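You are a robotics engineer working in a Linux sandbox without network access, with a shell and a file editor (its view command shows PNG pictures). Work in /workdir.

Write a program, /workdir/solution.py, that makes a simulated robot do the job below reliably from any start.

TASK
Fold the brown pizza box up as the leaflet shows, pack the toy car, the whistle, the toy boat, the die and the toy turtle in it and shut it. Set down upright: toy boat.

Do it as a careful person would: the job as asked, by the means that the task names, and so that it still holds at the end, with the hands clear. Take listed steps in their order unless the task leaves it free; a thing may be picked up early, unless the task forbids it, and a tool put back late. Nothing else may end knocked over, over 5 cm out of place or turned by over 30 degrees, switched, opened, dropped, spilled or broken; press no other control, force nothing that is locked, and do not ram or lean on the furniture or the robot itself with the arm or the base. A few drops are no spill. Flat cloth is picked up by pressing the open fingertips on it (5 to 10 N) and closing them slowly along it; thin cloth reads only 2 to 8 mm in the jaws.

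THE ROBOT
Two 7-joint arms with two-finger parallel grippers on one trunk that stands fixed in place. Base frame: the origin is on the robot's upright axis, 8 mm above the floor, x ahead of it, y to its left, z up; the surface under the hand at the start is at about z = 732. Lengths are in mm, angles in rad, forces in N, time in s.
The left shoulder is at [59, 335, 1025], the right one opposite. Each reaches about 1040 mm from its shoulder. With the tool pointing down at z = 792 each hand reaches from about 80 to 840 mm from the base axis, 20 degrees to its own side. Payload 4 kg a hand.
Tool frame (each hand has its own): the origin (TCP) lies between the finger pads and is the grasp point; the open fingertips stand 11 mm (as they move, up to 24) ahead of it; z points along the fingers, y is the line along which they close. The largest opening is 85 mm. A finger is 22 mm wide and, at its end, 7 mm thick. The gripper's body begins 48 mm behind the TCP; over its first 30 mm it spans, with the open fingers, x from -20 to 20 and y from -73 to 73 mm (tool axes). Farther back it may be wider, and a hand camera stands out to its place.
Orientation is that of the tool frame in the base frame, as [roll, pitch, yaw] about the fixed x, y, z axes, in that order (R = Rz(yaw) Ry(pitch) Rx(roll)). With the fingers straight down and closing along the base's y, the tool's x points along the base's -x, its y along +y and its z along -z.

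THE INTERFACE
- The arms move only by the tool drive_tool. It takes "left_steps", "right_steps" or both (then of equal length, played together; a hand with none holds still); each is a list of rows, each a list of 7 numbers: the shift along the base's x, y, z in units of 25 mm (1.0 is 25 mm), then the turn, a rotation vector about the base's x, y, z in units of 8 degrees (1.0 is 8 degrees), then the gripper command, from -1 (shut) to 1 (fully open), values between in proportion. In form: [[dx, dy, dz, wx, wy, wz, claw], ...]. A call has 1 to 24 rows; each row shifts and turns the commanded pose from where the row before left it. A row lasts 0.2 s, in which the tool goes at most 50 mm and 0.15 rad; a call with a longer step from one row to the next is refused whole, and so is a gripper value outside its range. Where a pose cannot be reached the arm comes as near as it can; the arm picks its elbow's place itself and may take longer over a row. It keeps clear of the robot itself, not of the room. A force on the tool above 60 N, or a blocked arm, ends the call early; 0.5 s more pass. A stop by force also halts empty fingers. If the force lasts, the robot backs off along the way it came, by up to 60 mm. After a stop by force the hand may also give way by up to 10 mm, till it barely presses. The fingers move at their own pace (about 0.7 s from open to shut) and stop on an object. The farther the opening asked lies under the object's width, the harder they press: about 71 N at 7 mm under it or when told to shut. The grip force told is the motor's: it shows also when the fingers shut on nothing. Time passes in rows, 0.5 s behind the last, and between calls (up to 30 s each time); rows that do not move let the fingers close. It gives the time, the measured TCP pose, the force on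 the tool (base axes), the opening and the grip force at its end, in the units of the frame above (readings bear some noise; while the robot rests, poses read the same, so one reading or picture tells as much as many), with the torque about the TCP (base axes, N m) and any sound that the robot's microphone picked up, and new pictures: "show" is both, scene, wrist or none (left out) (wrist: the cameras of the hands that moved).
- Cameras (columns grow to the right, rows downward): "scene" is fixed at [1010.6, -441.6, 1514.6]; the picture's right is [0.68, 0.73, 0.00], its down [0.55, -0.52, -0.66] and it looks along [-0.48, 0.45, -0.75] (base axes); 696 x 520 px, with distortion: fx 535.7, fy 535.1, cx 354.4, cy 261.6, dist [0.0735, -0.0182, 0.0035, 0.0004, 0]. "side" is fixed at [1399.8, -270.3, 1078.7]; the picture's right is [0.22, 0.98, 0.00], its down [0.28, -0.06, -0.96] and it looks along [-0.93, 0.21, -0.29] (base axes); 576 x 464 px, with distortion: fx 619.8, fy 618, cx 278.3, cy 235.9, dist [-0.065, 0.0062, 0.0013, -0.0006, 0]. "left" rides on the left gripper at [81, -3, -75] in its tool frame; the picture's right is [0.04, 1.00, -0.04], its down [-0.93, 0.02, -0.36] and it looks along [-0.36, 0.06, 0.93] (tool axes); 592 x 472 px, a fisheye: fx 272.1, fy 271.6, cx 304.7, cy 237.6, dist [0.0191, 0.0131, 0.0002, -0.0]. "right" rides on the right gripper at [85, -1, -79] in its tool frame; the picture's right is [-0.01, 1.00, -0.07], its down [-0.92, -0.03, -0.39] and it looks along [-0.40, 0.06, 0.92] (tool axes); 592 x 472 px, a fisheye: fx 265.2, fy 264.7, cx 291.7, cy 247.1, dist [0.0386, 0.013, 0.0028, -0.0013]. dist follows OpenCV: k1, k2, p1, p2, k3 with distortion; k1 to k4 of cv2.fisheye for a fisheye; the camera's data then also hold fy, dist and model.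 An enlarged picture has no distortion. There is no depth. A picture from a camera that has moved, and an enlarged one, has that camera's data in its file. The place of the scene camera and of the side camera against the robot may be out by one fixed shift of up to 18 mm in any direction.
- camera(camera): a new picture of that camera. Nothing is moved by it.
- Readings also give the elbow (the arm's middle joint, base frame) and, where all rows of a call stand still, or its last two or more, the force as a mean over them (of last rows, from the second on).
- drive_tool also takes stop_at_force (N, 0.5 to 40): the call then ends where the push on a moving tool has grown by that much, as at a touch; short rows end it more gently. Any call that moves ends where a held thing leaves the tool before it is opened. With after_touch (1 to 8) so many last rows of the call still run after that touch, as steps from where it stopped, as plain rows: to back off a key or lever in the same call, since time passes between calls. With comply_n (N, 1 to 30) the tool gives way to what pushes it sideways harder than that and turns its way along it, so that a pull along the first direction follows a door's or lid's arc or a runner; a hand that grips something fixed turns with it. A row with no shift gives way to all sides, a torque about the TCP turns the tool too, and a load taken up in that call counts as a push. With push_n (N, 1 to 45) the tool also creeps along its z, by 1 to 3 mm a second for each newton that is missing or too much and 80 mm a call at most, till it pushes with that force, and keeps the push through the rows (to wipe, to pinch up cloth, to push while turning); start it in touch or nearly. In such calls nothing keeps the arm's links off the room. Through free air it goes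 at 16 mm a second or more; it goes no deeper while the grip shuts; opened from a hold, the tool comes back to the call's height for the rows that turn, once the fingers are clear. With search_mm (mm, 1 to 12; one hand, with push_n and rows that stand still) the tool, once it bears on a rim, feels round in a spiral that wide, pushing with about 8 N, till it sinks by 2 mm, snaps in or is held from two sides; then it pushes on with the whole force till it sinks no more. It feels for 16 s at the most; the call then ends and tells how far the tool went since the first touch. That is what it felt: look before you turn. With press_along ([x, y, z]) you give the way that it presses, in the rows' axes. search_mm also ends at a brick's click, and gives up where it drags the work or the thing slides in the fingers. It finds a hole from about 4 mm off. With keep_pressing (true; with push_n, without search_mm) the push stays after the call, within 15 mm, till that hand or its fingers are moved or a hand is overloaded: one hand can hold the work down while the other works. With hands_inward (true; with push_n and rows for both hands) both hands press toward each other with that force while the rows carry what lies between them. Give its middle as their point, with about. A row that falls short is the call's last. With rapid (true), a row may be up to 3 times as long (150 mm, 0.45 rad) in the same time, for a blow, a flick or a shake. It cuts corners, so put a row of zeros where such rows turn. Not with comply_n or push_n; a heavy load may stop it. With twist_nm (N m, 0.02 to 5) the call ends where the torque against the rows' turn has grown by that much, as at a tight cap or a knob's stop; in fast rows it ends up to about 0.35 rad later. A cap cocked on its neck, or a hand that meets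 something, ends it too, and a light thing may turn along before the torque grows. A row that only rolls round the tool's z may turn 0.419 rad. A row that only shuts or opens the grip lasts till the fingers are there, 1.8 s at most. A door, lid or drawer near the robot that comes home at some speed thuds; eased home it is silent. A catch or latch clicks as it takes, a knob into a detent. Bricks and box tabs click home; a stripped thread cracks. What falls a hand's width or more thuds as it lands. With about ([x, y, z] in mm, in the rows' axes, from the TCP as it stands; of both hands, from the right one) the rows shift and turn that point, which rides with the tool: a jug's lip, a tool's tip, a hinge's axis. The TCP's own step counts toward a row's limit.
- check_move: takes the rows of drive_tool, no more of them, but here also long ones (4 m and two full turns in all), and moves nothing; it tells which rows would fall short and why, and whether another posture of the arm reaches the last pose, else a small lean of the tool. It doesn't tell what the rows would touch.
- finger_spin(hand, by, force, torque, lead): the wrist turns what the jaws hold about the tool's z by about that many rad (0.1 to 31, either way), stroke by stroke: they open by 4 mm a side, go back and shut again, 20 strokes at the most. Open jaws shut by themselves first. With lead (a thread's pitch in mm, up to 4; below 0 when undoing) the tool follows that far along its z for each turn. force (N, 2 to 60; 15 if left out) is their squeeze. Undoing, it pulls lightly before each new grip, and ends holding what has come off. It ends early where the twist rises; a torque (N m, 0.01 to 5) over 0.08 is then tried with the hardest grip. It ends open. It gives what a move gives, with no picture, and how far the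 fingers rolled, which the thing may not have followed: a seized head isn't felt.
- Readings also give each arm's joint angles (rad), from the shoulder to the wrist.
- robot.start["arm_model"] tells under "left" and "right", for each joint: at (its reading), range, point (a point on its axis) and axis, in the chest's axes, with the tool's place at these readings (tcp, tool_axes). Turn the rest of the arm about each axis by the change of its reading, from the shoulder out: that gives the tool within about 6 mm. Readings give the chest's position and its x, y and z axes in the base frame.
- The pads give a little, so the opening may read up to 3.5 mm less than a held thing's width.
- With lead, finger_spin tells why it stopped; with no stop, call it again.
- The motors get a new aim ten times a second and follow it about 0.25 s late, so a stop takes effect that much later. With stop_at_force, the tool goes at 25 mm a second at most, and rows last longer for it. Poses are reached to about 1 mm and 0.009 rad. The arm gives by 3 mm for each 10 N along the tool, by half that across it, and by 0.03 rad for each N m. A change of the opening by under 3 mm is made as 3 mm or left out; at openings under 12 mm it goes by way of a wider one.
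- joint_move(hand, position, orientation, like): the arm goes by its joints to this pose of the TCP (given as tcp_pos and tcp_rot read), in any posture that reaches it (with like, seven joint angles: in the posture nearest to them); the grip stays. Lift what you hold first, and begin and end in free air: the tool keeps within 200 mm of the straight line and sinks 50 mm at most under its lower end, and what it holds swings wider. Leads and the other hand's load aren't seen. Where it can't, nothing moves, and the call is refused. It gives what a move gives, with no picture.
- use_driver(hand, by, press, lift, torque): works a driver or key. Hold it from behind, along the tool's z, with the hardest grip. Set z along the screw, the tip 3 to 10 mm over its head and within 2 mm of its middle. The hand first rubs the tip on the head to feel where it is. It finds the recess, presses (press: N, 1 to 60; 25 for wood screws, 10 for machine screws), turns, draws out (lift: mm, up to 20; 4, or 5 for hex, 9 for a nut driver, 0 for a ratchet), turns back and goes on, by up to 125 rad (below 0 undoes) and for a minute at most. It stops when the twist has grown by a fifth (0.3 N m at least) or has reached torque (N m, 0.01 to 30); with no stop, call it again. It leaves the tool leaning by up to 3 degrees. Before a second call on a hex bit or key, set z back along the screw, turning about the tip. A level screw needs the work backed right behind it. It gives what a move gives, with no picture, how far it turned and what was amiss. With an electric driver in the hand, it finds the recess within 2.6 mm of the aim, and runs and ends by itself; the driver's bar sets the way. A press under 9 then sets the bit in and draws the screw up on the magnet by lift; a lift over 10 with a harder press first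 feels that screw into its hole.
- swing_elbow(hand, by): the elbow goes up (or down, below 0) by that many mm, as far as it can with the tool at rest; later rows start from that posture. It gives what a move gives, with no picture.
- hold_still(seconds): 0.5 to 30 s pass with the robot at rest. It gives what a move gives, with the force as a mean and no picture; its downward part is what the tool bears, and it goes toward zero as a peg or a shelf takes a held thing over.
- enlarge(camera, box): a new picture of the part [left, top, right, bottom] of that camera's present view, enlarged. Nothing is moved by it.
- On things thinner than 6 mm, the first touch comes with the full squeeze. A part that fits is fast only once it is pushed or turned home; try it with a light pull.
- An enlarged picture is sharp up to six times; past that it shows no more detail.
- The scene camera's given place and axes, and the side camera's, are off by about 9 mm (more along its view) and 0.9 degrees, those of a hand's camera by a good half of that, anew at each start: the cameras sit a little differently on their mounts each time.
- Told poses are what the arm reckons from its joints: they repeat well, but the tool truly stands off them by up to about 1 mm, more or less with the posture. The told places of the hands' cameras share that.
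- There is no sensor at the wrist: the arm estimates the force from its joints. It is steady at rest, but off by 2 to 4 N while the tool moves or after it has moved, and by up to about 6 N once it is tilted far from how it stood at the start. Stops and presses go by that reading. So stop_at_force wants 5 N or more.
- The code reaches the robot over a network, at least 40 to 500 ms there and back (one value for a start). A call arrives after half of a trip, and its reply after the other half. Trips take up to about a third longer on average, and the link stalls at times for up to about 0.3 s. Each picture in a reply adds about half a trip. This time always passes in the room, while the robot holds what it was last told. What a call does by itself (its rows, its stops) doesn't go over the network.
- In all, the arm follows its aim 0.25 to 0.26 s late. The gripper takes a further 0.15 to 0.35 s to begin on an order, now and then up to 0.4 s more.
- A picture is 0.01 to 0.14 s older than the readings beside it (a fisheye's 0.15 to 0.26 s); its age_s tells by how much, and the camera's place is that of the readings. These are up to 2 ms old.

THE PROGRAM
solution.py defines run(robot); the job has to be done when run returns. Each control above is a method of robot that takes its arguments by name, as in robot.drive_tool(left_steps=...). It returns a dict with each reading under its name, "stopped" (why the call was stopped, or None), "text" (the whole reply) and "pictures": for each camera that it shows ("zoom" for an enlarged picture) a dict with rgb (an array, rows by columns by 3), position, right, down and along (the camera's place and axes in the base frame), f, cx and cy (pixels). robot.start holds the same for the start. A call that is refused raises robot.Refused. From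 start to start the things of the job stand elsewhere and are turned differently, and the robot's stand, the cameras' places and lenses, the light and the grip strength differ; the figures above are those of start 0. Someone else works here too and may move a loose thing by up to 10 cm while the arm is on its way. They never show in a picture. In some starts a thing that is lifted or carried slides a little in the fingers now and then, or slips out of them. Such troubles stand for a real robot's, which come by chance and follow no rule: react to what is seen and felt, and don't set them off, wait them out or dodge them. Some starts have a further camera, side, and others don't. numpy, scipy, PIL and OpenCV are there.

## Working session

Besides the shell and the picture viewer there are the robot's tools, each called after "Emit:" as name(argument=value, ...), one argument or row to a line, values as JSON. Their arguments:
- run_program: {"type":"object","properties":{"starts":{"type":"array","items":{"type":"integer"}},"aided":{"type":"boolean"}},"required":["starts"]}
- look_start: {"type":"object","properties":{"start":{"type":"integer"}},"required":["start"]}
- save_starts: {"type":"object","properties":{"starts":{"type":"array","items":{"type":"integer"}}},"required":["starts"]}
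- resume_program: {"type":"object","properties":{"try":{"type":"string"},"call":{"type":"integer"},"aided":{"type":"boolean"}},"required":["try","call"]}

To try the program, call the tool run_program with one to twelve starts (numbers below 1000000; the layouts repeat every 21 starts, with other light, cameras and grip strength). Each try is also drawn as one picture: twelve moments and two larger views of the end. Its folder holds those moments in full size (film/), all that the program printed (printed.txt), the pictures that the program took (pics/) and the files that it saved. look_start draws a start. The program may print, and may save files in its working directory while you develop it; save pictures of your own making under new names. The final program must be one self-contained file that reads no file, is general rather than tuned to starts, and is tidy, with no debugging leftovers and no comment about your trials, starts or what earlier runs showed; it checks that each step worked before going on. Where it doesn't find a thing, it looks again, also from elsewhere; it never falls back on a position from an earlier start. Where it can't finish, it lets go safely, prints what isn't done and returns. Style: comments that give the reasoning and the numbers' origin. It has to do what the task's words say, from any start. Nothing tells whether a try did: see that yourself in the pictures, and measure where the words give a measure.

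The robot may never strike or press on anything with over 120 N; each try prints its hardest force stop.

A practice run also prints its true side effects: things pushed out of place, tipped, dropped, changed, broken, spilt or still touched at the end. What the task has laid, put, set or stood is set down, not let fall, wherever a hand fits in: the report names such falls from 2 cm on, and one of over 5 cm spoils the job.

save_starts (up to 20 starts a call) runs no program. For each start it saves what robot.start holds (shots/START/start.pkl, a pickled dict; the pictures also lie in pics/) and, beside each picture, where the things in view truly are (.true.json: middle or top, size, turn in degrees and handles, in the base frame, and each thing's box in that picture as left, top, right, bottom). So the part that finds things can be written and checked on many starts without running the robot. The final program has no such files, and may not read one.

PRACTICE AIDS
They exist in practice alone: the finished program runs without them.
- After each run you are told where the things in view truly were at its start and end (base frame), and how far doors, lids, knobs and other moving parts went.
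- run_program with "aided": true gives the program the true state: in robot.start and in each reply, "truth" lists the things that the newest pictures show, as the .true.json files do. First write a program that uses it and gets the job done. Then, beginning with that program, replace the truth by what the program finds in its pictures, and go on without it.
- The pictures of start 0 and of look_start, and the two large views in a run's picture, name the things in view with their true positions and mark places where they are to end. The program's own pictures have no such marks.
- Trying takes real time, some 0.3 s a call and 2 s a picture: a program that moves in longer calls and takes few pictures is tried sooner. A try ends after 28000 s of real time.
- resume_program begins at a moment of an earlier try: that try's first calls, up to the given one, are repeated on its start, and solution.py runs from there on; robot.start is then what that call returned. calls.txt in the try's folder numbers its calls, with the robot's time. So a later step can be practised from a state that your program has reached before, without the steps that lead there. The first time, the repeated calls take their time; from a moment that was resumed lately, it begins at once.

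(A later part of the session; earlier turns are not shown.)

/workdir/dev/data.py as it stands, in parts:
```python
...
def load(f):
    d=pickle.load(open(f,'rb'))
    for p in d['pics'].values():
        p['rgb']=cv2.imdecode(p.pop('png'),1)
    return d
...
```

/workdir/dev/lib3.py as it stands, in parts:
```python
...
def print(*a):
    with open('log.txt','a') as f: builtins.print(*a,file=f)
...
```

Emit:
run_program(
  starts=[2013,1997,2007,2009,2012,2006,1995,1998],
)

```text
start 2013: the program ran to its end; ended at 1196 s after 606 calls; force stops 0; side effects: none; picture: runs/062_start2013/film.png
truly, at the start (base frame, mm): brown pizza box middle [523.0, 6.0, 734.0], turned -93.0 degrees; toy car middle [821.0, 164.0, 743.0], turned -3.0 degrees; brown pizza box inside top [525.0, 6.0, 735.0], turned -93.0 degrees; whistle middle [348.0, 135.0, 741.0], turned 8.0 degrees; toy boat middle [302.0, -48.0, 746.0], turned 120.0 degrees; die middle [601.0, 184.0, 743.0], turned 164.0 degrees; toy turtle middle [459.0, 157.0, 742.0], turned -30.0 degrees; brown pizza box right side middle [517.0, -96.0, 734.0], turned to 0.0 degrees (shut 90.0, open 0.0); box leaflet middle [532.0, 315.0, 865.0], turned 5.0 degrees; brown pizza box right back ear middle [619.0, -102.0, 734.0], turned to 0.0 degrees (shut 90.0, open 0.0); brown pizza box right front ear middle [414.0, -89.0, 734.0], turned to -0.0 degrees (shut 90.0, open 0.0); brown pizza box back wall middle [626.0, 0.0, 734.0], turned to -0.0 degrees (shut 90.0, open 0.0); brown pizza box front wall middle [421.0, 12.0, 734.0], turned to -0.0 degrees (shut 90.0, open 0.0); brown pizza box right lid wing middle [719.0, -99.0, 734.0], turned to 0.0 degrees (shut 90.0, open 0.0); brown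 pizza box wall top middle [398.0, 14.0, 734.0], turned to 0.0 degrees (shut 90.0, open 0.0); brown pizza box inner wall middle [374.0, 15.0, 734.0], turned to 0.0 degrees (shut 90.0, open 0.0)
truly, at the end (base frame, mm): brown pizza box middle [576.0, -5.0, 734.0], turned 89.0 degrees; toy car middle [532.0, 39.0, 746.0], turned -1.0 degrees; brown pizza box inside top [574.0, -5.0, 735.0], turned 89.0 degrees; whistle middle [605.0, 26.0, 744.0], turned -2.0 degrees; toy boat middle [530.0, -48.0, 749.0], turned 1.0 degrees; die middle [571.0, -2.0, 746.0], turned 89.0 degrees; toy turtle middle [610.0, -43.0, 745.0], turned 11.0 degrees; box leaflet middle [525.0, 331.0, 865.0], turned 2.0 degrees; folded orange t-shirt middle [370.0, 540.0, 763.0], turned 97.0 degrees; brown pizza box left back ear middle [497.0, -62.0, 754.0], turned to 89.3 degrees (shut 90.0, open 0.0); brown pizza box left lid wing middle [570.0, -82.0, 757.0], turned to 90.0 degrees (shut 90.0, open 0.0); brown pizza box left side middle [575.0, -87.0, 754.0], turned to 89.7 degrees (shut 90.0, open 0.0); folded orange t-shirt middle [361.0, 535.0, 742.0], turned 94.0 degrees; brown pizza box back wall middle [493.0, -4.0, 754.0], turned to 87.0 degrees (shut 90.0, open 0.0); brown pizza box lid middle [569.0, -5.0, 773.0], turned to 94.4 degrees (shut 90.0, open 0.0); brown pizza box left front ear middle [654.0, -62.0, 754.0], turned to 89.5 degrees (shut 90.0, open 0.0)
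truly, parts that move: brown pizza box right side turns from 90 (shut) to 0 (open) degrees: 0 at the start, 0 to 145 on the way, 88.7 at the end; brown pizza box right back ear turns from 90 (shut) to 0 (open) degrees: 0 at the start, -25.3 to 158.6 on the way, 90.2 at the end; brown pizza box right front ear turns from 90 (shut) to 0 (open) degrees: -0 at the start, -25.4 to 153 on the way, 89.5 at the end; brown pizza box back wall turns from 90 (shut) to 0 (open) degrees: -0 at the start, -1.4 to 90.5 on the way, 87 at the end; brown pizza box front wall turns from 90 (shut) to 0 (open) degrees: -0 at the start, -0 to 90.7 on the way, 89.3 at the end; brown pizza box right lid wing turns from 90 (shut) to 0 (open) degrees: 0 at the start, 0 to 159 on the way, 93.6 at the end; brown pizza box wall top turns from 90 (shut) to 0 (open) degrees: 0 at the start, 0 to 94.2 on the way, 81.7 at the end; brown pizza box inner wall turns from 90 (shut) to 0 (open) degrees: 0 at the start, 0 to 108.7 on the way, 97.2 at the end

start 1997: the program ran to its end; ended at 1114 s after 752 calls; force stops 6, the hardest at 93 N; side effects: toy box on the floor; order car on the floor; order whistle on the floor; order boat on the floor; order die on the floor; order turtle on the floor; picture: runs/062_start1997/film.png
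truly, at the start (base frame, mm): brown pizza box middle [552.0, -69.0, 739.0], turned 99.0 degrees; toy car middle [439.0, 135.0, 748.0], turned -165.0 degrees; brown pizza box inside top [550.0, -70.0, 740.0], turned 99.0 degrees; whistle middle [284.0, 96.0, 747.0], turned 132.0 degrees; toy boat middle [618.0, 138.0, 752.0], turned 17.0 degrees; die middle [347.0, 74.0, 750.0], turned -146.0 degrees; toy turtle middle [690.0, 159.0, 747.0], turned -110.0 degrees; box leaflet middle [551.0, 313.0, 870.0], turned 7.0 degrees; brown pizza box left back ear middle [468.0, -186.0, 739.0], turned to 0.0 degrees (shut 90.0, open 0.0); brown pizza box left side middle [568.0, -170.0, 739.0], turned to -0.0 degrees (shut 90.0, open 0.0); brown pizza box back wall middle [451.0, -85.0, 739.0], turned to -0.0 degrees (shut 90.0, open 0.0); brown pizza box left lid wing middle [367.0, -193.0, 739.0], turned to 0.0 degrees (shut 90.0, open 0.0); brown pizza box left front ear middle [671.0, -154.0, 739.0], turned to -0.0 degrees (shut 90.0, open 0.0); brown pizza box lid middle [355.0, -101.0, 739.0], turned to 0.0 degrees (shut 90.0, open 0.0); brown pizza box front wall middle [653.0, -53.0, 739.0], turned to -0.0 degrees (shut 90.0, open 0.0); brown pizza box wall top middle [677.0, -50.0, 739.0], turned to 0.0 degrees (shut 90.0, open 0.0)
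truly, at the end (base frame, mm): brown pizza box middle [518.0, -199.0, -1.0], turned -18.0 degrees; toy car middle [508.0, -581.0, 8.0], turned 123.0 degrees; brown pizza box inside top [519.0, -197.0, 0.0], turned -18.0 degrees; whistle middle [710.0, -458.0, 7.0], turned 37.0 degrees; toy boat middle [568.0, -431.0, 10.0], turned 138.0 degrees; die middle [665.0, -634.0, 10.0], turned 156.0 degrees; toy turtle middle [528.0, -611.0, 8.0], turned 43.0 degrees; folded orange t-shirt middle [380.0, 539.0, 768.0], turned 96.0 degrees; folded orange t-shirt middle [371.0, 534.0, 747.0], turned 94.0 degrees
truly, parts that move: brown pizza box left back ear turns from 90 (shut) to 0 (open) degrees: 0 at the start, -12.6 to 158 on the way, 89.4 at the end; brown pizza box left side turns from 90 (shut) to 0 (open) degrees: -0 at the start, -0 to 140.3 on the way, 88.5 at the end; brown pizza box back wall turns from 90 (shut) to 0 (open) degrees: -0 at the start, -1.6 to 90.5 on the way, 88.7 at the end; brown pizza box left lid wing turns from 90 (shut) to 0 (open) degrees: 0 at the start, 0 to 158.3 on the way, 94.3 at the end; brown pizza box left front ear turns from 90 (shut) to 0 (open) degrees: -0 at the start, -12.6 to 150.6 on the way, 89.5 at the end; brown pizza box lid turns from 90 (shut) to 0 (open) degrees: 0 at the start, -0.3 to 76.8 on the way, 62.1 at the end; brown pizza box front wall turns from 90 (shut) to 0 (open) degrees: -0 at the start, -0 to 90.6 on the way, 89.4 at the end; brown pizza box wall top turns from 90 (shut) to 0 (open) degrees: 0 at the start, 0 to 81.5 on the way, 80.9 at the end
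Stopped, as the box is not to be seen. Not done: shutting the lid

start 2007: the program ran to its end; ended at 847 s after 522 calls; force stops 0; side effects: none; picture: runs/062_start2007/film.png
truly, at the start (base frame, mm): brown pizza box middle [614.0, -146.0, 744.0], turned 131.0 degrees; toy car middle [422.0, -25.0, 753.0], turned 60.0 degrees; brown pizza box inside top [612.0, -147.0, 745.0], turned 131.0 degrees; whistle middle [870.0, -20.0, 752.0], turned -91.0 degrees; toy boat middle [608.0, 47.0, 757.0], turned 179.0 degrees; die middle [930.0, 40.0, 754.0], turned -3.0 degrees; toy turtle middle [473.0, 30.0, 753.0], turned 27.0 degrees; box leaflet middle [668.0, 208.0, 875.0], turned 2.0 degrees; brown pizza box back wall middle [536.0, -213.0, 744.0], turned to -0.0 degrees (shut 90.0, open 0.0); brown pizza box lid middle [463.0, -277.0, 744.0], turned to -0.0 degrees (shut 90.0, open 0.0); brown pizza box right lid wing middle [400.0, -209.0, 744.0], turned to 0.0 degrees (shut 90.0, open 0.0); brown pizza box right back ear middle [470.0, -136.0, 744.0], turned to 0.0 degrees (shut 90.0, open 0.0); brown pizza box left lid wing middle [522.0, -348.0, 744.0], turned to 0.0 degrees (shut 90.0, open 0.0); brown pizza box left back ear middle [604.0, -290.0, 744.0], turned to 0.0 degrees (shut 90.0, open 0.0); brown pizza box lid flap middle [393.0, -337.0, 744.0], turned to 0.0 degrees (shut 90.0, open 0.0); brown pizza box right side middle [547.0, -69.0, 744.0], turned to 0.0 degrees (shut 90.0, open 0.0)
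truly, at the end (base frame, mm): brown pizza box middle [580.0, -155.0, 744.0], turned 90.0 degrees; toy car middle [537.0, -115.0, 756.0], turned 1.0 degrees; brown pizza box inside top [578.0, -155.0, 745.0], turned 90.0 degrees; whistle middle [621.0, -136.0, 755.0], turned -89.0 degrees; toy boat middle [537.0, -196.0, 760.0], turned 3.0 degrees; die middle [571.0, -156.0, 757.0], turned -80.0 degrees; toy turtle middle [610.0, -199.0, 756.0], turned -91.0 degrees; brown pizza box left back ear middle [501.0, -213.0, 764.0], turned to 89.3 degrees (shut 90.0, open 0.0); box leaflet middle [668.0, 208.0, 875.0], turned 2.0 degrees; brown pizza box left side middle [579.0, -237.0, 764.0], turned to 89.4 degrees (shut 90.0, open 0.0); brown pizza box left lid wing middle [574.0, -231.0, 767.0], turned to 96.6 degrees (shut 90.0, open 0.0); folded orange t-shirt middle [506.0, 434.0, 773.0], turned 95.0 degrees; folded orange t-shirt middle [496.0, 429.0, 752.0], turned 92.0 degrees; brown pizza box back wall middle [497.0, -155.0, 764.0], turned to 87.1 degrees (shut 90.0, open 0.0); brown pizza box lid middle [573.0, -155.0, 782.0], turned to 94.6 degrees (shut 90.0, open 0.0); brown pizza box left front ear middle [658.0, -212.0, 764.0], turned to 89.5 degrees (shut 90.0, open 0.0)
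truly, parts that move: brown pizza box back wall turns from 90 (shut) to 0 (open) degrees: -0 at the start, -1.7 to 90.5 on the way, 87.1 at the end; brown pizza box lid turns from 90 (shut) to 0 (open) degrees: -0 at the start, -0.8 to 94.6 on the way, 94.6 at the end; brown pizza box right lid wing turns from 90 (shut) to 0 (open) degrees: 0 at the start, 0 to 163.1 on the way, 95.8 at the end; brown pizza box right back ear turns from 90 (shut) to 0 (open) degrees: 0 at the start, -9.4 to 158.1 on the way, 89.4 at the end; brown pizza box left lid wing turns from 90 (shut) to 0 (open) degrees: 0 at the start, -0.3 to 166.7 on the way, 96.6 at the end; brown pizza box left back ear turns from 90 (shut) to 0 (open) degrees: 0 at the start, -16.4 to 157.1 on the way, 89.3 at the end; brown pizza box lid flap turns from 90 (shut) to 0 (open) degrees: 0 at the start, -1 to 124.6 on the way, 84.9 at the end; brown pizza box right side turns from 90 (shut) to 0 (open) degrees: 0 at the start, 0 to 138.8 on the way, 89.9 at the end

start 2009: the program ran to its end; ended at 846 s after 526 calls; force stops 0; side effects: none; picture: runs/062_start2009/film.png
truly, at the start (base frame, mm): brown pizza box middle [635.0, -112.0, 732.0], turned -135.0 degrees; toy car middle [436.0, 84.0, 741.0], turned -156.0 degrees; brown pizza box inside top [637.0, -113.0, 733.0], turned -135.0 degrees; whistle middle [434.0, -15.0, 740.0], turned 35.0 degrees; toy boat middle [642.0, 99.0, 745.0], turned -47.0 degrees; die middle [712.0, 69.0, 742.0], turned 39.0 degrees; toy turtle middle [547.0, 86.0, 741.0], turned -79.0 degrees; brown pizza box right side middle [563.0, -184.0, 732.0], turned to 0.0 degrees (shut 90.0, open 0.0); brown pizza box right front ear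 middle [490.0, -110.0, 732.0], turned to -0.0 degrees (shut 90.0, open 0.0); box leaflet middle [685.0, 232.0, 863.0], turned -6.0 degrees; brown pizza box right back ear middle [635.0, -256.0, 732.0], turned to 0.0 degrees (shut 90.0, open 0.0); brown pizza box front wall middle [563.0, -39.0, 732.0], turned to -0.0 degrees (shut 90.0, open 0.0); brown pizza box wall top middle [546.0, -22.0, 732.0], turned to -0.0 degrees (shut 90.0, open 0.0); brown pizza box inner wall middle [530.0, -5.0, 732.0], turned to 0.0 degrees (shut 90.0, open 0.0); brown pizza box back wall middle [707.0, -184.0, 732.0], turned to -0.0 degrees (shut 90.0, open 0.0); brown pizza box left side middle [708.0, -40.0, 732.0], turned to 0.0 degrees (shut 90.0, open 0.0)
truly, at the end (base frame, mm): brown pizza box middle [584.0, -144.0, 732.0], turned 89.0 degrees; toy car middle [537.0, -105.0, 744.0], turned 179.0 degrees; brown pizza box inside top [583.0, -144.0, 733.0], turned 89.0 degrees; whistle middle [612.0, -178.0, 743.0], turned 0.0 degrees; toy boat middle [619.0, -103.0, 748.0], turned 178.0 degrees; die middle [581.0, -142.0, 745.0], turned -1.0 degrees; toy turtle middle [540.0, -181.0, 744.0], turned -1.0 degrees; brown pizza box left back ear middle [505.0, -201.0, 752.0], turned to 89.3 degrees (shut 90.0, open 0.0); brown pizza box left lid wing middle [579.0, -221.0, 755.0], turned to 90.4 degrees (shut 90.0, open 0.0); brown pizza box left side middle [583.0, -225.0, 752.0], turned to 89.8 degrees (shut 90.0, open 0.0); box leaflet middle [685.0, 232.0, 863.0], turned -6.0 degrees; brown pizza box back wall middle [502.0, -142.0, 752.0], turned to 87.2 degrees (shut 90.0, open 0.0); brown pizza box lid middle [577.0, -144.0, 771.0], turned to 94.1 degrees (shut 90.0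, open 0.0); brown pizza box left front ear middle [662.0, -201.0, 752.0], turned to 89.5 degrees (shut 90.0, open 0.0); folded orange t-shirt middle [553.0, 480.0, 761.0], turned 86.0 degrees; folded orange t-shirt middle [542.0, 477.0, 740.0], turned 83.0 degrees
truly, parts that move: brown pizza box right side turns from 90 (shut) to 0 (open) degrees: 0 at the start, 0 to 139.3 on the way, 88.6 at the end; brown pizza box right front ear turns from 90 (shut) to 0 (open) degrees: -0 at the start, -10.4 to 150.3 on the way, 89.5 at the end; brown pizza box right back ear turns from 90 (shut) to 0 (open) degrees: 0 at the start, -10.4 to 158.2 on the way, 90.2 at the end; brown pizza box front wall turns from 90 (shut) to 0 (open) degrees: -0 at the start, -0 to 90.7 on the way, 89.4 at the end; brown pizza box wall top turns from 90 (shut) to 0 (open) degrees: -0 at the start, -0 to 81.8 on the way, 80 at the end; brown pizza box inner wall turns from 90 (shut) to 0 (open) degrees: 0 at the start, 0 to 108.6 on the way, 98.8 at the end; brown pizza box back wall turns from 90 (shut) to 0 (open) degrees: -0 at the start, -1.4 to 90.4 on the way, 87.2 at the end; brown pizza box left side turns from 90 (shut) to 0 (open) degrees: 0 at the start, 0 to 140.5 on the way, 89.8 at the end

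start 2012: the program ran to its end; ended at 1072 s after 606 calls; force stops 0; side effects: none; picture: runs/062_start2012/film.png
truly, at the start (base frame, mm): brown pizza box middle [543.0, -174.0, 733.0], turned -97.0 degrees; toy car middle [883.0, 11.0, 742.0], turned -35.0 degrees; brown pizza box inside top [545.0, -174.0, 734.0], turned -97.0 degrees; whistle middle [445.0, 34.0, 740.0], turned 130.0 degrees; toy boat middle [801.0, 19.0, 746.0], turned -142.0 degrees; die middle [924.0, -46.0, 743.0], turned -117.0 degrees; toy turtle middle [330.0, 36.0, 742.0], turned 79.0 degrees; brown pizza box right front ear middle [427.0, -262.0, 733.0], turned to -0.0 degrees (shut 90.0, open 0.0); brown pizza box right side middle [530.0, -275.0, 733.0], turned to 0.0 degrees (shut 90.0, open 0.0); brown pizza box front wall middle [442.0, -161.0, 733.0], turned to -0.0 degrees (shut 90.0, open 0.0); brown pizza box wall top middle [418.0, -158.0, 733.0], turned to 0.0 degrees (shut 90.0, open 0.0); brown pizza box inner wall middle [395.0, -155.0, 733.0], turned to 0.0 degrees (shut 90.0, open 0.0); brown pizza box right back ear middle [631.0, -288.0, 733.0], turned to 0.0 degrees (shut 90.0, open 0.0); brown pizza box left front ear middle [453.0, -60.0, 733.0], turned to -0.0 degrees (shut 90.0, open 0.0); brown pizza box back wall middle [644.0, -187.0, 733.0], turned to -0.0 degrees (shut 90.0, open 0.0); box leaflet middle [723.0, 194.0, 864.0], turned 1.0 degrees
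truly, at the end (base frame, mm): brown pizza box middle [575.0, -186.0, 733.0], turned 90.0 degrees; toy car middle [604.0, -215.0, 745.0], turned 0.0 degrees; brown pizza box inside top [574.0, -186.0, 734.0], turned 90.0 degrees; whistle middle [534.0, -143.0, 743.0], turned 180.0 degrees; toy boat middle [605.0, -144.0, 749.0], turned 179.0 degrees; die middle [520.0, -182.0, 746.0], turned 180.0 degrees; toy turtle middle [529.0, -235.0, 745.0], turned 2.0 degrees; brown pizza box left back ear middle [497.0, -244.0, 753.0], turned to 89.3 degrees (shut 90.0, open 0.0); brown pizza box left lid wing middle [570.0, -263.0, 756.0], turned to 90.1 degrees (shut 90.0, open 0.0); brown pizza box left side middle [575.0, -267.0, 753.0], turned to 89.6 degrees (shut 90.0, open 0.0); folded orange t-shirt middle [480.0, 425.0, 762.0], turned 93.0 degrees; brown pizza box back wall middle [493.0, -185.0, 753.0], turned to 87.0 degrees (shut 90.0, open 0.0); box leaflet middle [723.0, 194.0, 864.0], turned 1.0 degrees; brown pizza box lid middle [568.0, -186.0, 772.0], turned to 94.3 degrees (shut 90.0, open 0.0); folded orange t-shirt middle [470.0, 421.0, 741.0], turned 91.0 degrees; brown pizza box left front ear middle [654.0, -242.0, 753.0], turned to 89.5 degrees (shut 90.0, open 0.0)
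truly, parts that move: brown pizza box right front ear turns from 90 (shut) to 0 (open) degrees: -0 at the start, -36.9 to 152.1 on the way, 89.5 at the end; brown pizza box right side turns from 90 (shut) to 0 (open) degrees: 0 at the start, 0 to 148.6 on the way, 89.7 at the end; brown pizza box front wall turns from 90 (shut) to 0 (open) degrees: -0 at the start, -0 to 90.7 on the way, 89.3 at the end; brown pizza box wall top turns from 90 (shut) to 0 (open) degrees: 0 at the start, 0 to 89.3 on the way, 83.6 at the end; brown pizza box inner wall turns from 90 (shut) to 0 (open) degrees: 0 at the start, 0 to 108.6 on the way, 95.4 at the end; brown pizza box right back ear turns from 90 (shut) to 0 (open) degrees: 0 at the start, -36.9 to 158.2 on the way, 89.3 at the end; brown pizza box left front ear turns from 90 (shut) to 0 (open) degrees: -0 at the start, -14.7 to 153.2 on the way, 89.5 at the end; brown pizza box back wall turns from 90 (shut) to 0 (open) degrees: -0 at the start, -1.4 to 90 on the way, 87 at the end

start 2006: the program ran to its end; ended at 733 s after 510 calls; force stops 0; side effects: order turtle was dropped, not set down; toy turtle was let fall 5 cm into its place; picture: runs/062_start2006/film.png
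truly, at the start (base frame, mm): brown pizza box middle [601.0, -168.0, 740.0], turned 94.0 degrees; toy car middle [314.0, -14.0, 749.0], turned 123.0 degrees; brown pizza box inside top [600.0, -168.0, 741.0], turned 94.0 degrees; whistle middle [515.0, 1.0, 747.0], turned 0.0 degrees; toy boat middle [792.0, -68.0, 752.0], turned -107.0 degrees; die middle [827.0, -126.0, 750.0], turned -22.0 degrees; toy turtle middle [367.0, 9.0, 747.0], turned 174.0 degrees; box leaflet middle [622.0, 125.0, 871.0], turned -7.0 degrees; brown pizza box left back ear middle [507.0, -276.0, 740.0], turned to 0.0 degrees (shut 90.0, open 0.0); brown pizza box left lid wing middle [406.0, -273.0, 740.0], turned to 0.0 degrees (shut 90.0, open 0.0); brown pizza box back wall middle [499.0, -175.0, 740.0], turned to -0.0 degrees (shut 90.0, open 0.0); brown pizza box lid middle [403.0, -181.0, 740.0], turned to 0.0 degrees (shut 90.0, open 0.0); brown pizza box left side middle [608.0, -270.0, 740.0], turned to 0.0 degrees (shut 90.0, open 0.0); brown pizza box lid flap middle [310.0, -187.0, 740.0], turned to 0.0 degrees (shut 90.0, open 0.0); brown pizza box right back ear middle [494.0, -73.0, 740.0], turned to 0.0 degrees (shut 90.0, open 0.0); brown pizza box right lid wing middle [394.0, -89.0, 740.0], turned to 0.0 degrees (shut 90.0, open 0.0)
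truly, at the end (base frame, mm): brown pizza box middle [572.0, -179.0, 740.0], turned 89.0 degrees; toy car middle [601.0, -142.0, 752.0], turned 179.0 degrees; brown pizza box inside top [570.0, -179.0, 741.0], turned 89.0 degrees; whistle middle [612.0, -218.0, 750.0], turned -93.0 degrees; toy boat middle [531.0, -134.0, 755.0], turned -25.0 degrees; die middle [564.0, -232.0, 753.0], turned -91.0 degrees; toy turtle middle [501.0, -177.0, 750.0], turned -118.0 degrees; brown pizza box left lid wing middle [410.0, -253.0, 832.0], turned to 93.6 degrees (shut 90.0, open 0.0); box leaflet middle [622.0, 125.0, 871.0], turned -7.0 degrees; brown pizza box lid flap middle [350.0, -176.0, 885.0], turned to 62.8 degrees (shut 90.0, open 0.0); brown pizza box left side middle [570.0, -261.0, 760.0], turned to 88.5 degrees (shut 90.0, open 0.0); brown pizza box left back ear middle [493.0, -236.0, 761.0], turned to 90.3 degrees (shut 90.0, open 0.0); brown pizza box right lid wing middle [412.0, -101.0, 832.0], turned to 96.1 degrees (shut 90.0, open 0.0); folded orange t-shirt middle [512.0, 380.0, 769.0], turned 84.0 degrees; brown pizza box lid middle [403.0, -176.0, 819.0], turned to 0.1 degrees (shut 90.0, open 0.0); folded orange t-shirt middle [502.0, 377.0, 748.0], turned 82.0 degrees
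truly, parts that move: brown pizza box left back ear turns from 90 (shut) to 0 (open) degrees: 0 at the start, -26.7 to 159.6 on the way, 90.3 at the end; brown pizza box left lid wing turns from 90 (shut) to 0 (open) degrees: 0 at the start, 0 to 161.7 on the way, 93.6 at the end; brown pizza box back wall turns from 90 (shut) to 0 (open) degrees: -0 at the start, -1.7 to 42.1 on the way, 42 at the end; brown pizza box lid turns from 90 (shut) to 0 (open) degrees: 0 at the start, -0.8 to 7.5 on the way, 0.1 at the end; brown pizza box left side turns from 90 (shut) to 0 (open) degrees: 0 at the start, 0 to 145.5 on the way, 88.5 at the end; brown pizza box lid flap turns from 90 (shut) to 0 (open) degrees: 0 at the start, -1 to 124.9 on the way, 62.8 at the end; brown pizza box right back ear turns from 90 (shut) to 0 (open) degrees: 0 at the start, -22.5 to 156 on the way, 88.7 at the end; brown pizza box right lid wing turns from 90 (shut) to 0 (open) degrees: 0 at the start, 0 to 163.8 on the way, 96.1 at the end
Stopped, as the right hand has no clear way. Not done: packing the toy turtle; checking what is packed; shutting the lid

start 1995: the program ran to its end; ended at 812 s after 504 calls; force stops 0; side effects: none; picture: runs/062_start1995/film.png
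truly, at the start (base frame, mm): brown pizza box middle [591.0, -122.0, 734.0], turned -78.0 degrees; toy car middle [408.0, 23.0, 744.0], turned -171.0 degrees; brown pizza box inside top [593.0, -121.0, 735.0], turned -78.0 degrees; whistle middle [519.0, 70.0, 741.0], turned 77.0 degrees; toy boat middle [868.0, 29.0, 747.0], turned -173.0 degrees; die middle [858.0, 90.0, 744.0], turned -82.0 degrees; toy turtle middle [662.0, 74.0, 742.0], turned 25.0 degrees; brown pizza box right front ear middle [510.0, -242.0, 734.0], turned to -0.0 degrees (shut 90.0, open 0.0); brown pizza box right side middle [612.0, -222.0, 734.0], turned to 0.0 degrees (shut 90.0, open 0.0); box leaflet middle [669.0, 223.0, 865.0], turned -2.0 degrees; brown pizza box front wall middle [491.0, -142.0, 734.0], turned to -0.0 degrees (shut 90.0, open 0.0); brown pizza box wall top middle [468.0, -147.0, 734.0], turned to 0.0 degrees (shut 90.0, open 0.0); brown pizza box inner wall middle [445.0, -152.0, 734.0], turned to 0.0 degrees (shut 90.0, open 0.0); brown pizza box right back ear middle [712.0, -201.0, 734.0], turned to 0.0 degrees (shut 90.0, open 0.0); brown pizza box back wall middle [692.0, -101.0, 734.0], turned to -0.0 degrees (shut 90.0, open 0.0); folded orange t-shirt middle [537.0, 466.0, 763.0], turned 89.0 degrees
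truly, at the end (base frame, mm): brown pizza box middle [584.0, -141.0, 734.0], turned 90.0 degrees; toy car middle [536.0, -104.0, 747.0], turned -180.0 degrees; brown pizza box inside top [582.0, -141.0, 735.0], turned 90.0 degrees; whistle middle [611.0, -99.0, 744.0], turned 177.0 degrees; toy boat middle [616.0, -172.0, 750.0], turned 179.0 degrees; die middle [528.0, -142.0, 747.0], turned 0.0 degrees; toy turtle middle [539.0, -183.0, 745.0], turned 110.0 degrees; box leaflet middle [669.0, 223.0, 865.0], turned -2.0 degrees; brown pizza box left back ear middle [506.0, -200.0, 754.0], turned to 89.3 degrees (shut 90.0, open 0.0); brown pizza box left lid wing middle [580.0, -219.0, 757.0], turned to 88.3 degrees (shut 90.0, open 0.0); brown pizza box left side middle [585.0, -223.0, 754.0], turned to 89.8 degrees (shut 90.0, open 0.0); brown pizza box back wall middle [501.0, -142.0, 754.0], turned to 87.0 degrees (shut 90.0, open 0.0); folded orange t-shirt middle [537.0, 466.0, 763.0], turned 89.0 degrees; brown pizza box lid middle [577.0, -141.0, 773.0], turned to 94.6 degrees (shut 90.0, open 0.0); brown pizza box left front ear middle [663.0, -197.0, 754.0], turned to 89.5 degrees (shut 90.0, open 0.0); folded orange t-shirt middle [527.0, 462.0, 742.0], turned 87.0 degrees
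truly, parts that move: brown pizza box right front ear turns from 90 (shut) to 0 (open) degrees: -0 at the start, -25.1 to 151.1 on the way, 89.5 at the end; brown pizza box right side turns from 90 (shut) to 0 (open) degrees: 0 at the start, 0 to 144.9 on the way, 88.6 at the end; brown pizza box front wall turns from 90 (shut) to 0 (open) degrees: -0 at the start, -0 to 90.7 on the way, 89.4 at the end; brown pizza box wall top turns from 90 (shut) to 0 (open) degrees: 0 at the start, 0 to 93.3 on the way, 79.7 at the end; brown pizza box inner wall turns from 90 (shut) to 0 (open) degrees: 0 at the start, 0 to 108.4 on the way, 99.1 at the end; brown pizza box right back ear turns from 90 (shut) to 0 (open) degrees: 0 at the start, -25.1 to 157.5 on the way, 89.5 at the end; brown pizza box back wall turns from 90 (shut) to 0 (open) degrees: -0 at the start, -1.4 to 90.4 on the way, 87 at the end; brown pizza box left front ear turns from 90 (shut) to 0 (open) degrees: -0 at the start, -14 to 151.4 on the way, 89.5 at the end

start 1998: the program ran to its end; ended at 917 s after 590 calls; force stops 0; side effects: none; picture: runs/062_start1998/film.png
truly, at the start (base frame, mm): brown pizza box middle [528.0, -80.0, 750.0], turned -105.0 degrees; toy car middle [490.0, 95.0, 760.0], turned -154.0 degrees; brown pizza box inside top [530.0, -80.0, 752.0], turned -105.0 degrees; whistle middle [646.0, 83.0, 758.0], turned 57.0 degrees; toy boat middle [911.0, -16.0, 764.0], turned 14.0 degrees; die middle [598.0, 99.0, 760.0], turned 92.0 degrees; toy turtle middle [738.0, 46.0, 758.0], turned 178.0 degrees; box leaflet middle [691.0, 227.0, 881.0], turned -6.0 degrees; brown pizza box right side middle [502.0, -179.0, 750.0], turned to 0.0 degrees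 (shut 90.0, open 0.0); brown pizza box right back ear middle [601.0, -204.0, 750.0], turned to 0.0 degrees (shut 90.0, open 0.0); brown pizza box right front ear middle [402.0, -152.0, 750.0], turned to -0.0 degrees (shut 90.0, open 0.0); folded orange t-shirt middle [563.0, 477.0, 780.0], turned 86.0 degrees; brown pizza box back wall middle [627.0, -106.0, 750.0], turned to -0.0 degrees (shut 90.0, open 0.0); folded orange t-shirt middle [553.0, 474.0, 759.0], turned 83.0 degrees; brown pizza box front wall middle [429.0, -54.0, 750.0], turned to -0.0 degrees (shut 90.0, open 0.0); brown pizza box wall top middle [406.0, -48.0, 750.0], turned to 0.0 degrees (shut 90.0, open 0.0)
truly, at the end (base frame, mm): brown pizza box middle [593.0, -102.0, 750.0], turned 95.0 degrees; toy car middle [546.0, -68.0, 763.0], turned -175.0 degrees; brown pizza box inside top [592.0, -102.0, 752.0], turned 95.0 degrees; whistle middle [621.0, -49.0, 761.0], turned -12.0 degrees; toy boat middle [543.0, -137.0, 767.0], turned -88.0 degrees; die middle [585.0, -156.0, 763.0], turned 95.0 degrees; toy turtle middle [630.0, -135.0, 761.0], turned -173.0 degrees; brown pizza box left back ear middle [520.0, -167.0, 771.0], turned to 89.3 degrees (shut 90.0, open 0.0); brown pizza box left side middle [600.0, -183.0, 771.0], turned to 90.3 degrees (shut 90.0, open 0.0); brown pizza box left lid wing middle [595.0, -178.0, 773.0], turned to 95.0 degrees (shut 90.0, open 0.0); box leaflet middle [703.0, 222.0, 881.0], turned -6.0 degrees; brown pizza box back wall middle [511.0, -109.0, 771.0], turned to 87.1 degrees (shut 90.0, open 0.0); folded orange t-shirt middle [563.0, 477.0, 780.0], turned 86.0 degrees; brown pizza box lid middle [586.0, -103.0, 789.0], turned to 95.0 degrees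 (shut 90.0, open 0.0); folded orange t-shirt middle [553.0, 474.0, 759.0], turned 83.0 degrees; brown pizza box left front ear middle [676.0, -151.0, 771.0], turned to 89.5 degrees (shut 90.0, open 0.0)
truly, parts that move: brown pizza box right side turns from 90 (shut) to 0 (open) degrees: 0 at the start, 0 to 142.8 on the way, 88.7 at the end; brown pizza box right back ear turns from 90 (shut) to 0 (open) degrees: 0 at the start, -19.2 to 157.4 on the way, 89.5 at the end; brown pizza box right front ear turns from 90 (shut) to 0 (open) degrees: -0 at the start, -19.2 to 150.4 on the way, 89.5 at the end; brown pizza box back wall turns from 90 (shut) to 0 (open) degrees: -0 at the start, -1.4 to 90.6 on the way, 87.1 at the end; brown pizza box front wall turns from 90 (shut) to 0 (open) degrees: -0 at the start, -0 to 90.6 on the way, 89.3 at the end; brown pizza box wall top turns from 90 (shut) to 0 (open) degrees: 0 at the start, 0 to 89.3 on the way, 82.2 at the end; brown pizza box right lid wing turns from 90 (shut) to 0 (open) degrees: 0 at the start, 0 to 160.4 on the way, 95.7 at the end; brown pizza box inner wall turns from 90 (shut) to 0 (open) degrees: 0 at the start, 0 to 109.1 on the way, 96.7 at the end
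```

```bash
cd /workdir; python3 dev/summ.py 062 | cut -c1-260
```

```text
== 062_start1995
TOYS 55  s0.87 MISSING ['toy car']
TOYS 500  s0.00 MISSING ['toy car', 'toy boat', 'die', 'toy turtle']
  least ag 45.0 toy 0.0 s+=84 s-=84 be-=88 fe-=86 be+=88 fe+=84 s+=86 s-=92 fr=88 fr=92 fl=54 w+=58 w+=94 w-=56 w-=92 li=92
== 062_start1997
TOYS 55  s0.00 MISSING ['toy boat', 'toy turtle']
RETRY pinch_wing ('right',) it did not come out right
 ! stopped in row 5 (left hand): the force on the tool passed its limit at 88 N (the readings are from after the stop); the commanded pose is now the measured one
 plan FAILED take_toy<pack_toy left the left hand was stopped: stopped in row 5 (left hand): the force on the tool passed its limit at 88 N (the readings are from after the stop); the comman
RETRY pack_toy ('toy boat',) the left hand was stopped: stopped in row 5 (left hand): the force on the tool passed its limit at 88 N (the readings are from after the stop); the commanded pos
 ! stopped in row 17 (left hand): the force on the tool passed its limit at 76 N (the readings are from after the stop); the commanded pose is now the measured one
 plan FAILED take_toy<pack_toy left the left hand was stopped: stopped in row 17 (left hand): the force on the tool passed its limit at 76 N (the readings are from after the stop); the comma
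RETRY pack_toy ('toy turtle',) the left hand was stopped: stopped in row 17 (left hand): the force on the tool passed its limit at 76 N (the readings are from after the stop); the commanded 
 ! stopped in row 5 (left hand): the force on the tool passed its limit at 93 N (the readings are from after the stop); the commanded pose is now the measured one
 plan FAILED take_toy<pack_toy left the left hand was stopped: stopped in row 5 (left hand): the force on the tool passed its limit at 93 N (the readings are from after the stop); the comman
RETRY pack_toy ('toy turtle',) the left hand was stopped: stopped in row 5 (left hand): the force on the tool passed its limit at 93 N (the readings are from after the stop); the commanded p
 ! stopped in row 12 (left hand): the force on the tool passed its limit at 79 N (the readings are from after the stop); the commanded pose is now the measured one
 plan FAILED hold_front<tuck_lid left the left hand was stopped: stopped in row 12 (left hand): the force on the tool passed its limit at 79 N (the readings are from after the stop); the com
RETRY tuck_lid () the left hand was stopped: stopped in row 12 (left hand): the force on the tool passed its limit at 79 N (the readings are from after the stop); the commanded pose is now t
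 ! stopped in row 12 (left hand): the force on the tool passed its limit at 71 N (the readings are from after the stop); the commanded pose is now the measured one
 plan FAILED hold_front<pinch_wing left the left hand was stopped: stopped in row 12 (left hand): the force on the tool passed its limit at 71 N (the readings are from after the stop); the c
RETRY pinch_wing ('right',) the left hand was stopped: stopped in row 12 (left hand): the force on the tool passed its limit at 71 N (the readings are from after the stop); the commanded pos
 ! stopped in row 9 (left hand): the force on the tool passed its limit at 60 N (the readings are from after the stop); the commanded pose is now the measured one
 plan FAILED hold_front<tuck_lid left the left hand was stopped: stopped in row 9 (left hand): the force on the tool passed its limit at 60 N (the readings are from after the stop); the comm
RETRY tuck_lid () the left hand was stopped: stopped in row 9 (left hand): the force on the tool passed its limit at 60 N (the readings are from after the stop); the commanded pose is now th
RETRY pinch_wing ('right',) it did not come out right
 ! stopped in row 4 (right hand): the held thing left the tool; the commanded pose is now the measured one
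 ! stopped in row 4 (right hand): the held thing left the tool; the commanded pose is now the measured one
 ! heard: thud, thud
TOYS 726  s0.00 MISSING ['toy car', 'whistle', 'toy boat', 'die', 'toy turtle']
LOOK 730 1096s cpu2 [585.3 -83. 737.2] 90.1 ag[12. 7.] ba=87 li=94 FAILED
RETRY tuck_lid () the box is not to be seen is_shut:2061 > g:2179 > look:1051
TOYS 736  s0.00 MISSING ['toy car', 'whistle', 'toy boat', 'die', 'toy turtle']
LOOK 740 1103s cpu2 [585.3 -83. 737.2] 90.1 ag[12. 8.] ba=87 li=94 FAILED
RETRY tuck_lid () the box is not to be seen is_shut:2061 > g:2179 > look:1051
TOYS 746  s0.00 MISSING ['toy car', 'whistle', 'toy boat', 'die', 'toy turtle']
LOOK 750 1111s cpu2 [585.3 -83. 737.2] 90.1 ag[12. 8.] ba=87 li=94 FAILED
RETRY tuck_lid () the box is not to be seen is_shut:2061 > g:2179 > look:1051
  least ag 12.0 toy 0.0 s-=82 s+=84 be+=88 fe+=86 be-=86 fe-=84 s-=82 s+=90 fr=90 fr=90 fl=64 w+=58 w+=88 w-=58 w-=86 w-=88 w+=92 w-=88 w+=94 w-=78 w-=94 li=94 li=94 li=94
== 062_start1998
TOYS 55  s0.84 MISSING ['toy car']
RETRY tuck_lid () it did not come out right
 ! stopped in row 4 (right hand): the held thing left the tool; the commanded pose is now the measured one
TOYS 586  s0.00 MISSING ['toy car', 'toy boat', 'die', 'toy turtle']
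  least ag 50.0 toy 0.0 s+=84 s-=84 be-=92 fe-=86 be+=88 fe+=86 s+=84 s-=90 fr=88 fr=94 fl=58 w+=56 w+=94 w-=58 w-=88 li=14 li=16 w+=94 w-=94 li=92
== 062_start2006
TOYS 55  s0.85 MISSING ['whistle']
LOOK 275 471s cpu3 [571.8 -179.8 737.6] 89.0 ag[36. 34.] ba=38 w-=60
 ! stopped in row 1 (right hand): the held thing left the tool; the commanded pose is now the measured one
RETRY pack_toy ('toy turtle',) the right hand was stopped: stopped in row 1 (right hand): the held thing left the tool; the commanded pose is now the measured one pack_toy:1923 > follow:467
 plan FAILED take_toy<pack_toy right the right hand has no clear way
RETRY pack_toy ('toy turtle',) the right hand has no clear way pack_toy:1910 > take_toy:1895
 plan FAILED take_toy<pack_toy right the right hand has no clear way
RETRY pack_toy ('toy turtle',) the right hand has no clear way pack_toy:1910 > take_toy:1895
 plan FAILED take_toy<pack_toy right the right hand has no clear way
RETRY pack_toy ('toy turtle',) the right hand has no clear way pack_toy:1910 > take_toy:1895
 plan FAILED take_toy<pack_toy right the right hand has no clear way
RETRY pack_toy ('toy turtle',) the right hand has no clear way pack_toy:1910 > take_toy:1895
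  least ag 36.0 toy 0.69 s-=86 s+=86 be+=88 fe+=84 be-=90 fe-=84 s-=86 s+=90 fr=90 fr=92 fl=60 w+=58 w+=96 w-=60 w-=92
== 062_start2007
TOYS 56  s0.88 MISSING ['toy car']
TOYS 518  s0.00 MISSING ['toy car', 'toy boat', 'die', 'toy turtle']
  least ag 48.0 toy 0.0 s-=84 s+=84 be+=84 fe+=88 be-=88 fe-=84 s-=84 s+=90 fr=92 fr=90 fl=56 w+=60 w+=94 w-=56 w-=94 li=92
== 062_start2009
 ! stopped in row 2 (left hand): the held thing left the tool; the commanded pose is now the measured one
RETRY pinch_wing ('left',) it did not come out right
 ! stopped in row 2 (right hand): the held thing left the tool; the commanded pose is now the measured one
TOYS 522  s0.00 MISSING ['toy car', 'whistle', 'toy boat', 'die', 'toy turtle']
  least ag 47.0 toy 0.0 s+=82 s-=84 be-=90 fe-=84 be+=88 fe+=84 s+=84 s-=88 fr=92 fr=90 fl=60 w+=60 w+=84 w+=92 w-=52 w-=88 li=92
== 062_start2012
TOYS 55  s0.00 MISSING ['whistle', 'toy turtle']
RETRY pinch_wing ('left',) it did not come out right
RETRY pack_toy ('die',) the right hand did not get hold of the die pack_toy:1910 > take_toy:1902 > pinch:1183
TOYS 482  s0.00 MISSING ['toy turtle']
TOYS 602  s0.00 MISSING ['toy car', 'toy boat', 'die', 'toy turtle']
  least ag 49.0 toy 0.0 s+=88 s-=84 be-=88 fe-=86 be+=90 fe+=84 s+=88 s-=88 fr=92 fr=92 fl=62 w+=60 w+=84 w+=82 w+=92 w-=54 w-=92 li=92
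== 062_start2013
 plan FAILED press_base<fold_side left the left hand has no clear way
RETRY fold_side ('right', 161) the left hand has no clear way fold_side:1404 > press_base:1307 > approach:1136
 plan FAILED press_base<fold_side left the left hand has no clear way
RETRY fold_side ('right', 161) the left hand has no clear way fold_side:1404 > press_base:1307 > approach:1136
 plan FAILED press_base<fold_side left the left hand has no clear way
RETRY fold_side ('right', 161) the left hand has no clear way fold_side:1404 > press_base:1307 > approach:1136
 plan FAILED press_base<fold_side left the left hand has no clear way
RETRY fold_side ('right', 161) the left hand has no clear way fold_side:1404 > press_base:1307 > approach:1136
TOYS 110  s0.00 MISSING ['toy turtle']
 ! stopped in row 2 (right hand): the held thing left the tool; the commanded pose is now the measured one
TOYS 374  s0.07 MISSING ['whistle']
TOYS 602  s0.00 MISSING ['toy car', 'toy boat', 'die', 'toy turtle']
  least ag 46.0 toy 0.0 s+=-2 s+=-2 s+=-4 s+=-4 s+=84 s-=86 be-=92 fe-=86 be+=90 fe+=86 s+=86 s-=92 fr=90 fr=92 fl=56 w+=58 w+=92 w-=58 w-=90 li=92
```

```bash
cd /workdir
grep -n "passed its limit" runs/062_start1997/log.txt | grep '!' | cut -d: -f1 | while read n; do sed -n "$((n-3)),$((n+1))p" runs/062_start1997/log.txt | grep -v '!' | sed -E 's/ +/ /g; s/oF \[[^]]*\] //' | cut -c1-130; echo; done; python3 - <<'E'
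import pickle,glob,numpy as np
np.set_printoptions(precision=2,suppress=True,linewidth=200)
last=None
for f in sorted(glob.glob('/workdir/runs/062_start1997/look*.pkl')):
    d=pickle.load(open(f,'rb')); n=int(f[-7:-4])
    if 'foot' in d and (last is None or np.any(d['foot']!=last)): print(n,'foot',d['foot']); last=d['foot']
s=pickle.load(open(sorted(glob.glob('/workdir/runs/062_start1997/state*.pkl'))[3],'rb')); print(s['eyes']['leaflet'][0],s['eyes']['leaflet_yaw'])
E
```

```text
 [360] hover<park r [-331.4 140.9 250.5] err [-2.9 1.2 0.5] F [ 0.1 -0.5 -1.4] g 0.0 
 plan hover<park right score 18 rank 1 rows 36 swing 0 cpu 0.1
 plan grasp boat left 0.0 score 20 cpu 0
 [361] take_toy<pack_toy l [400.7 103.7 265. ] err [ 0.1 -0. -2.3] F [0.8 2. 6.2] g 16.0 

 [442] hover<park r [-327.8 135. 250. ] err [ 1.5 -2.8 0. ] F [ 0.3 -2.4 0.1] g 0.0 
 plan hover<park right score 20 rank 1 rows 10 swing 0 cpu 0.0
 plan grasp rtle left 10.0 score 20 cpu 0
 [443] take_toy<pack_toy l [354.6 5.4 233.8] err [ 1.1 -0. 7.8] F [ 0.9 -2. 7. ] g 76.5 

 [458] hover<park r [-330.4 138.1 250.3] err [-1. 0.7 0.3] F [-0.9 0.5 -0.4] g 0.0 
 plan hover<park right score 20 rank 1 rows 1 swing 0 cpu 0.0
 plan grasp rtle left 10.0 score 20 cpu 0
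 [459] take_toy<pack_toy l [304.2 77.6 265.1] err [-0.2 0.1 -2.8] F [-0.2 -0.1 6.2] g 23.7 

FUNNEL 548 770s cpu0 [-9.3 -0.5 20.2] 
 [550] hover<park r [-330.4 135.9 250.7] err [-0.2 -0. 0.7] F [-0.4 -1. -1.2] g 0.0 
 plan hover<park right score 20 rank 1 rows 12 swing 1 cpu 0.0
 [551] hold_front<tuck_lid l [105.4 -51.8 161.8] err [-0. -0. -0.] F [-4. 1.2 3.7] g 35.8 

 [595] draw_back<let_go r [-40.4 -77.1 21.5] err [-0.4 0.9 -0.5] F [ 0.1 -1.2 -0.2] g 21.8 
 [596] draw_back<let_go r [-53.3 -78. 90.7] err [-1.2 -0. -0.2] F [ 0.3 -0.1 -0.5] g 21.8 
LOOK 600 859s cpu0 [587.5 -80.6 737.2] 90.1 ag[53.] ba=42 
 [603] hold_front<pinch_wing l [ 66.3 -79. 148.2] err [-0. -0. -0.] F [0.2 0.5 5. ] g 35.8 

LOOK 627 897s cpu1 [587.5 -80.6 737.2] 89.9 ag[55.] ba=40 
 [628] hover<park r [-330.4 137.4 250.3] err [-0.3 0.2 0.3] F [ 0.7 -0.3 1. ] g 0.0 
 plan hover<park right score 20 rank 1 rows 10 swing 0 cpu 0.0
 [629] hold_front<tuck_lid l [119.7 4.1 153.1] err [-0.3 -0. -0.6] F [ 0.8 0.8 -0.1] g 29.4 

10 foot [565.42 212.03 722.12]
23 foot [571.42 212.03 733.51]
27 foot [571.42 212.03 737.2 ]
[564.69 308.19 869.88] 4
```

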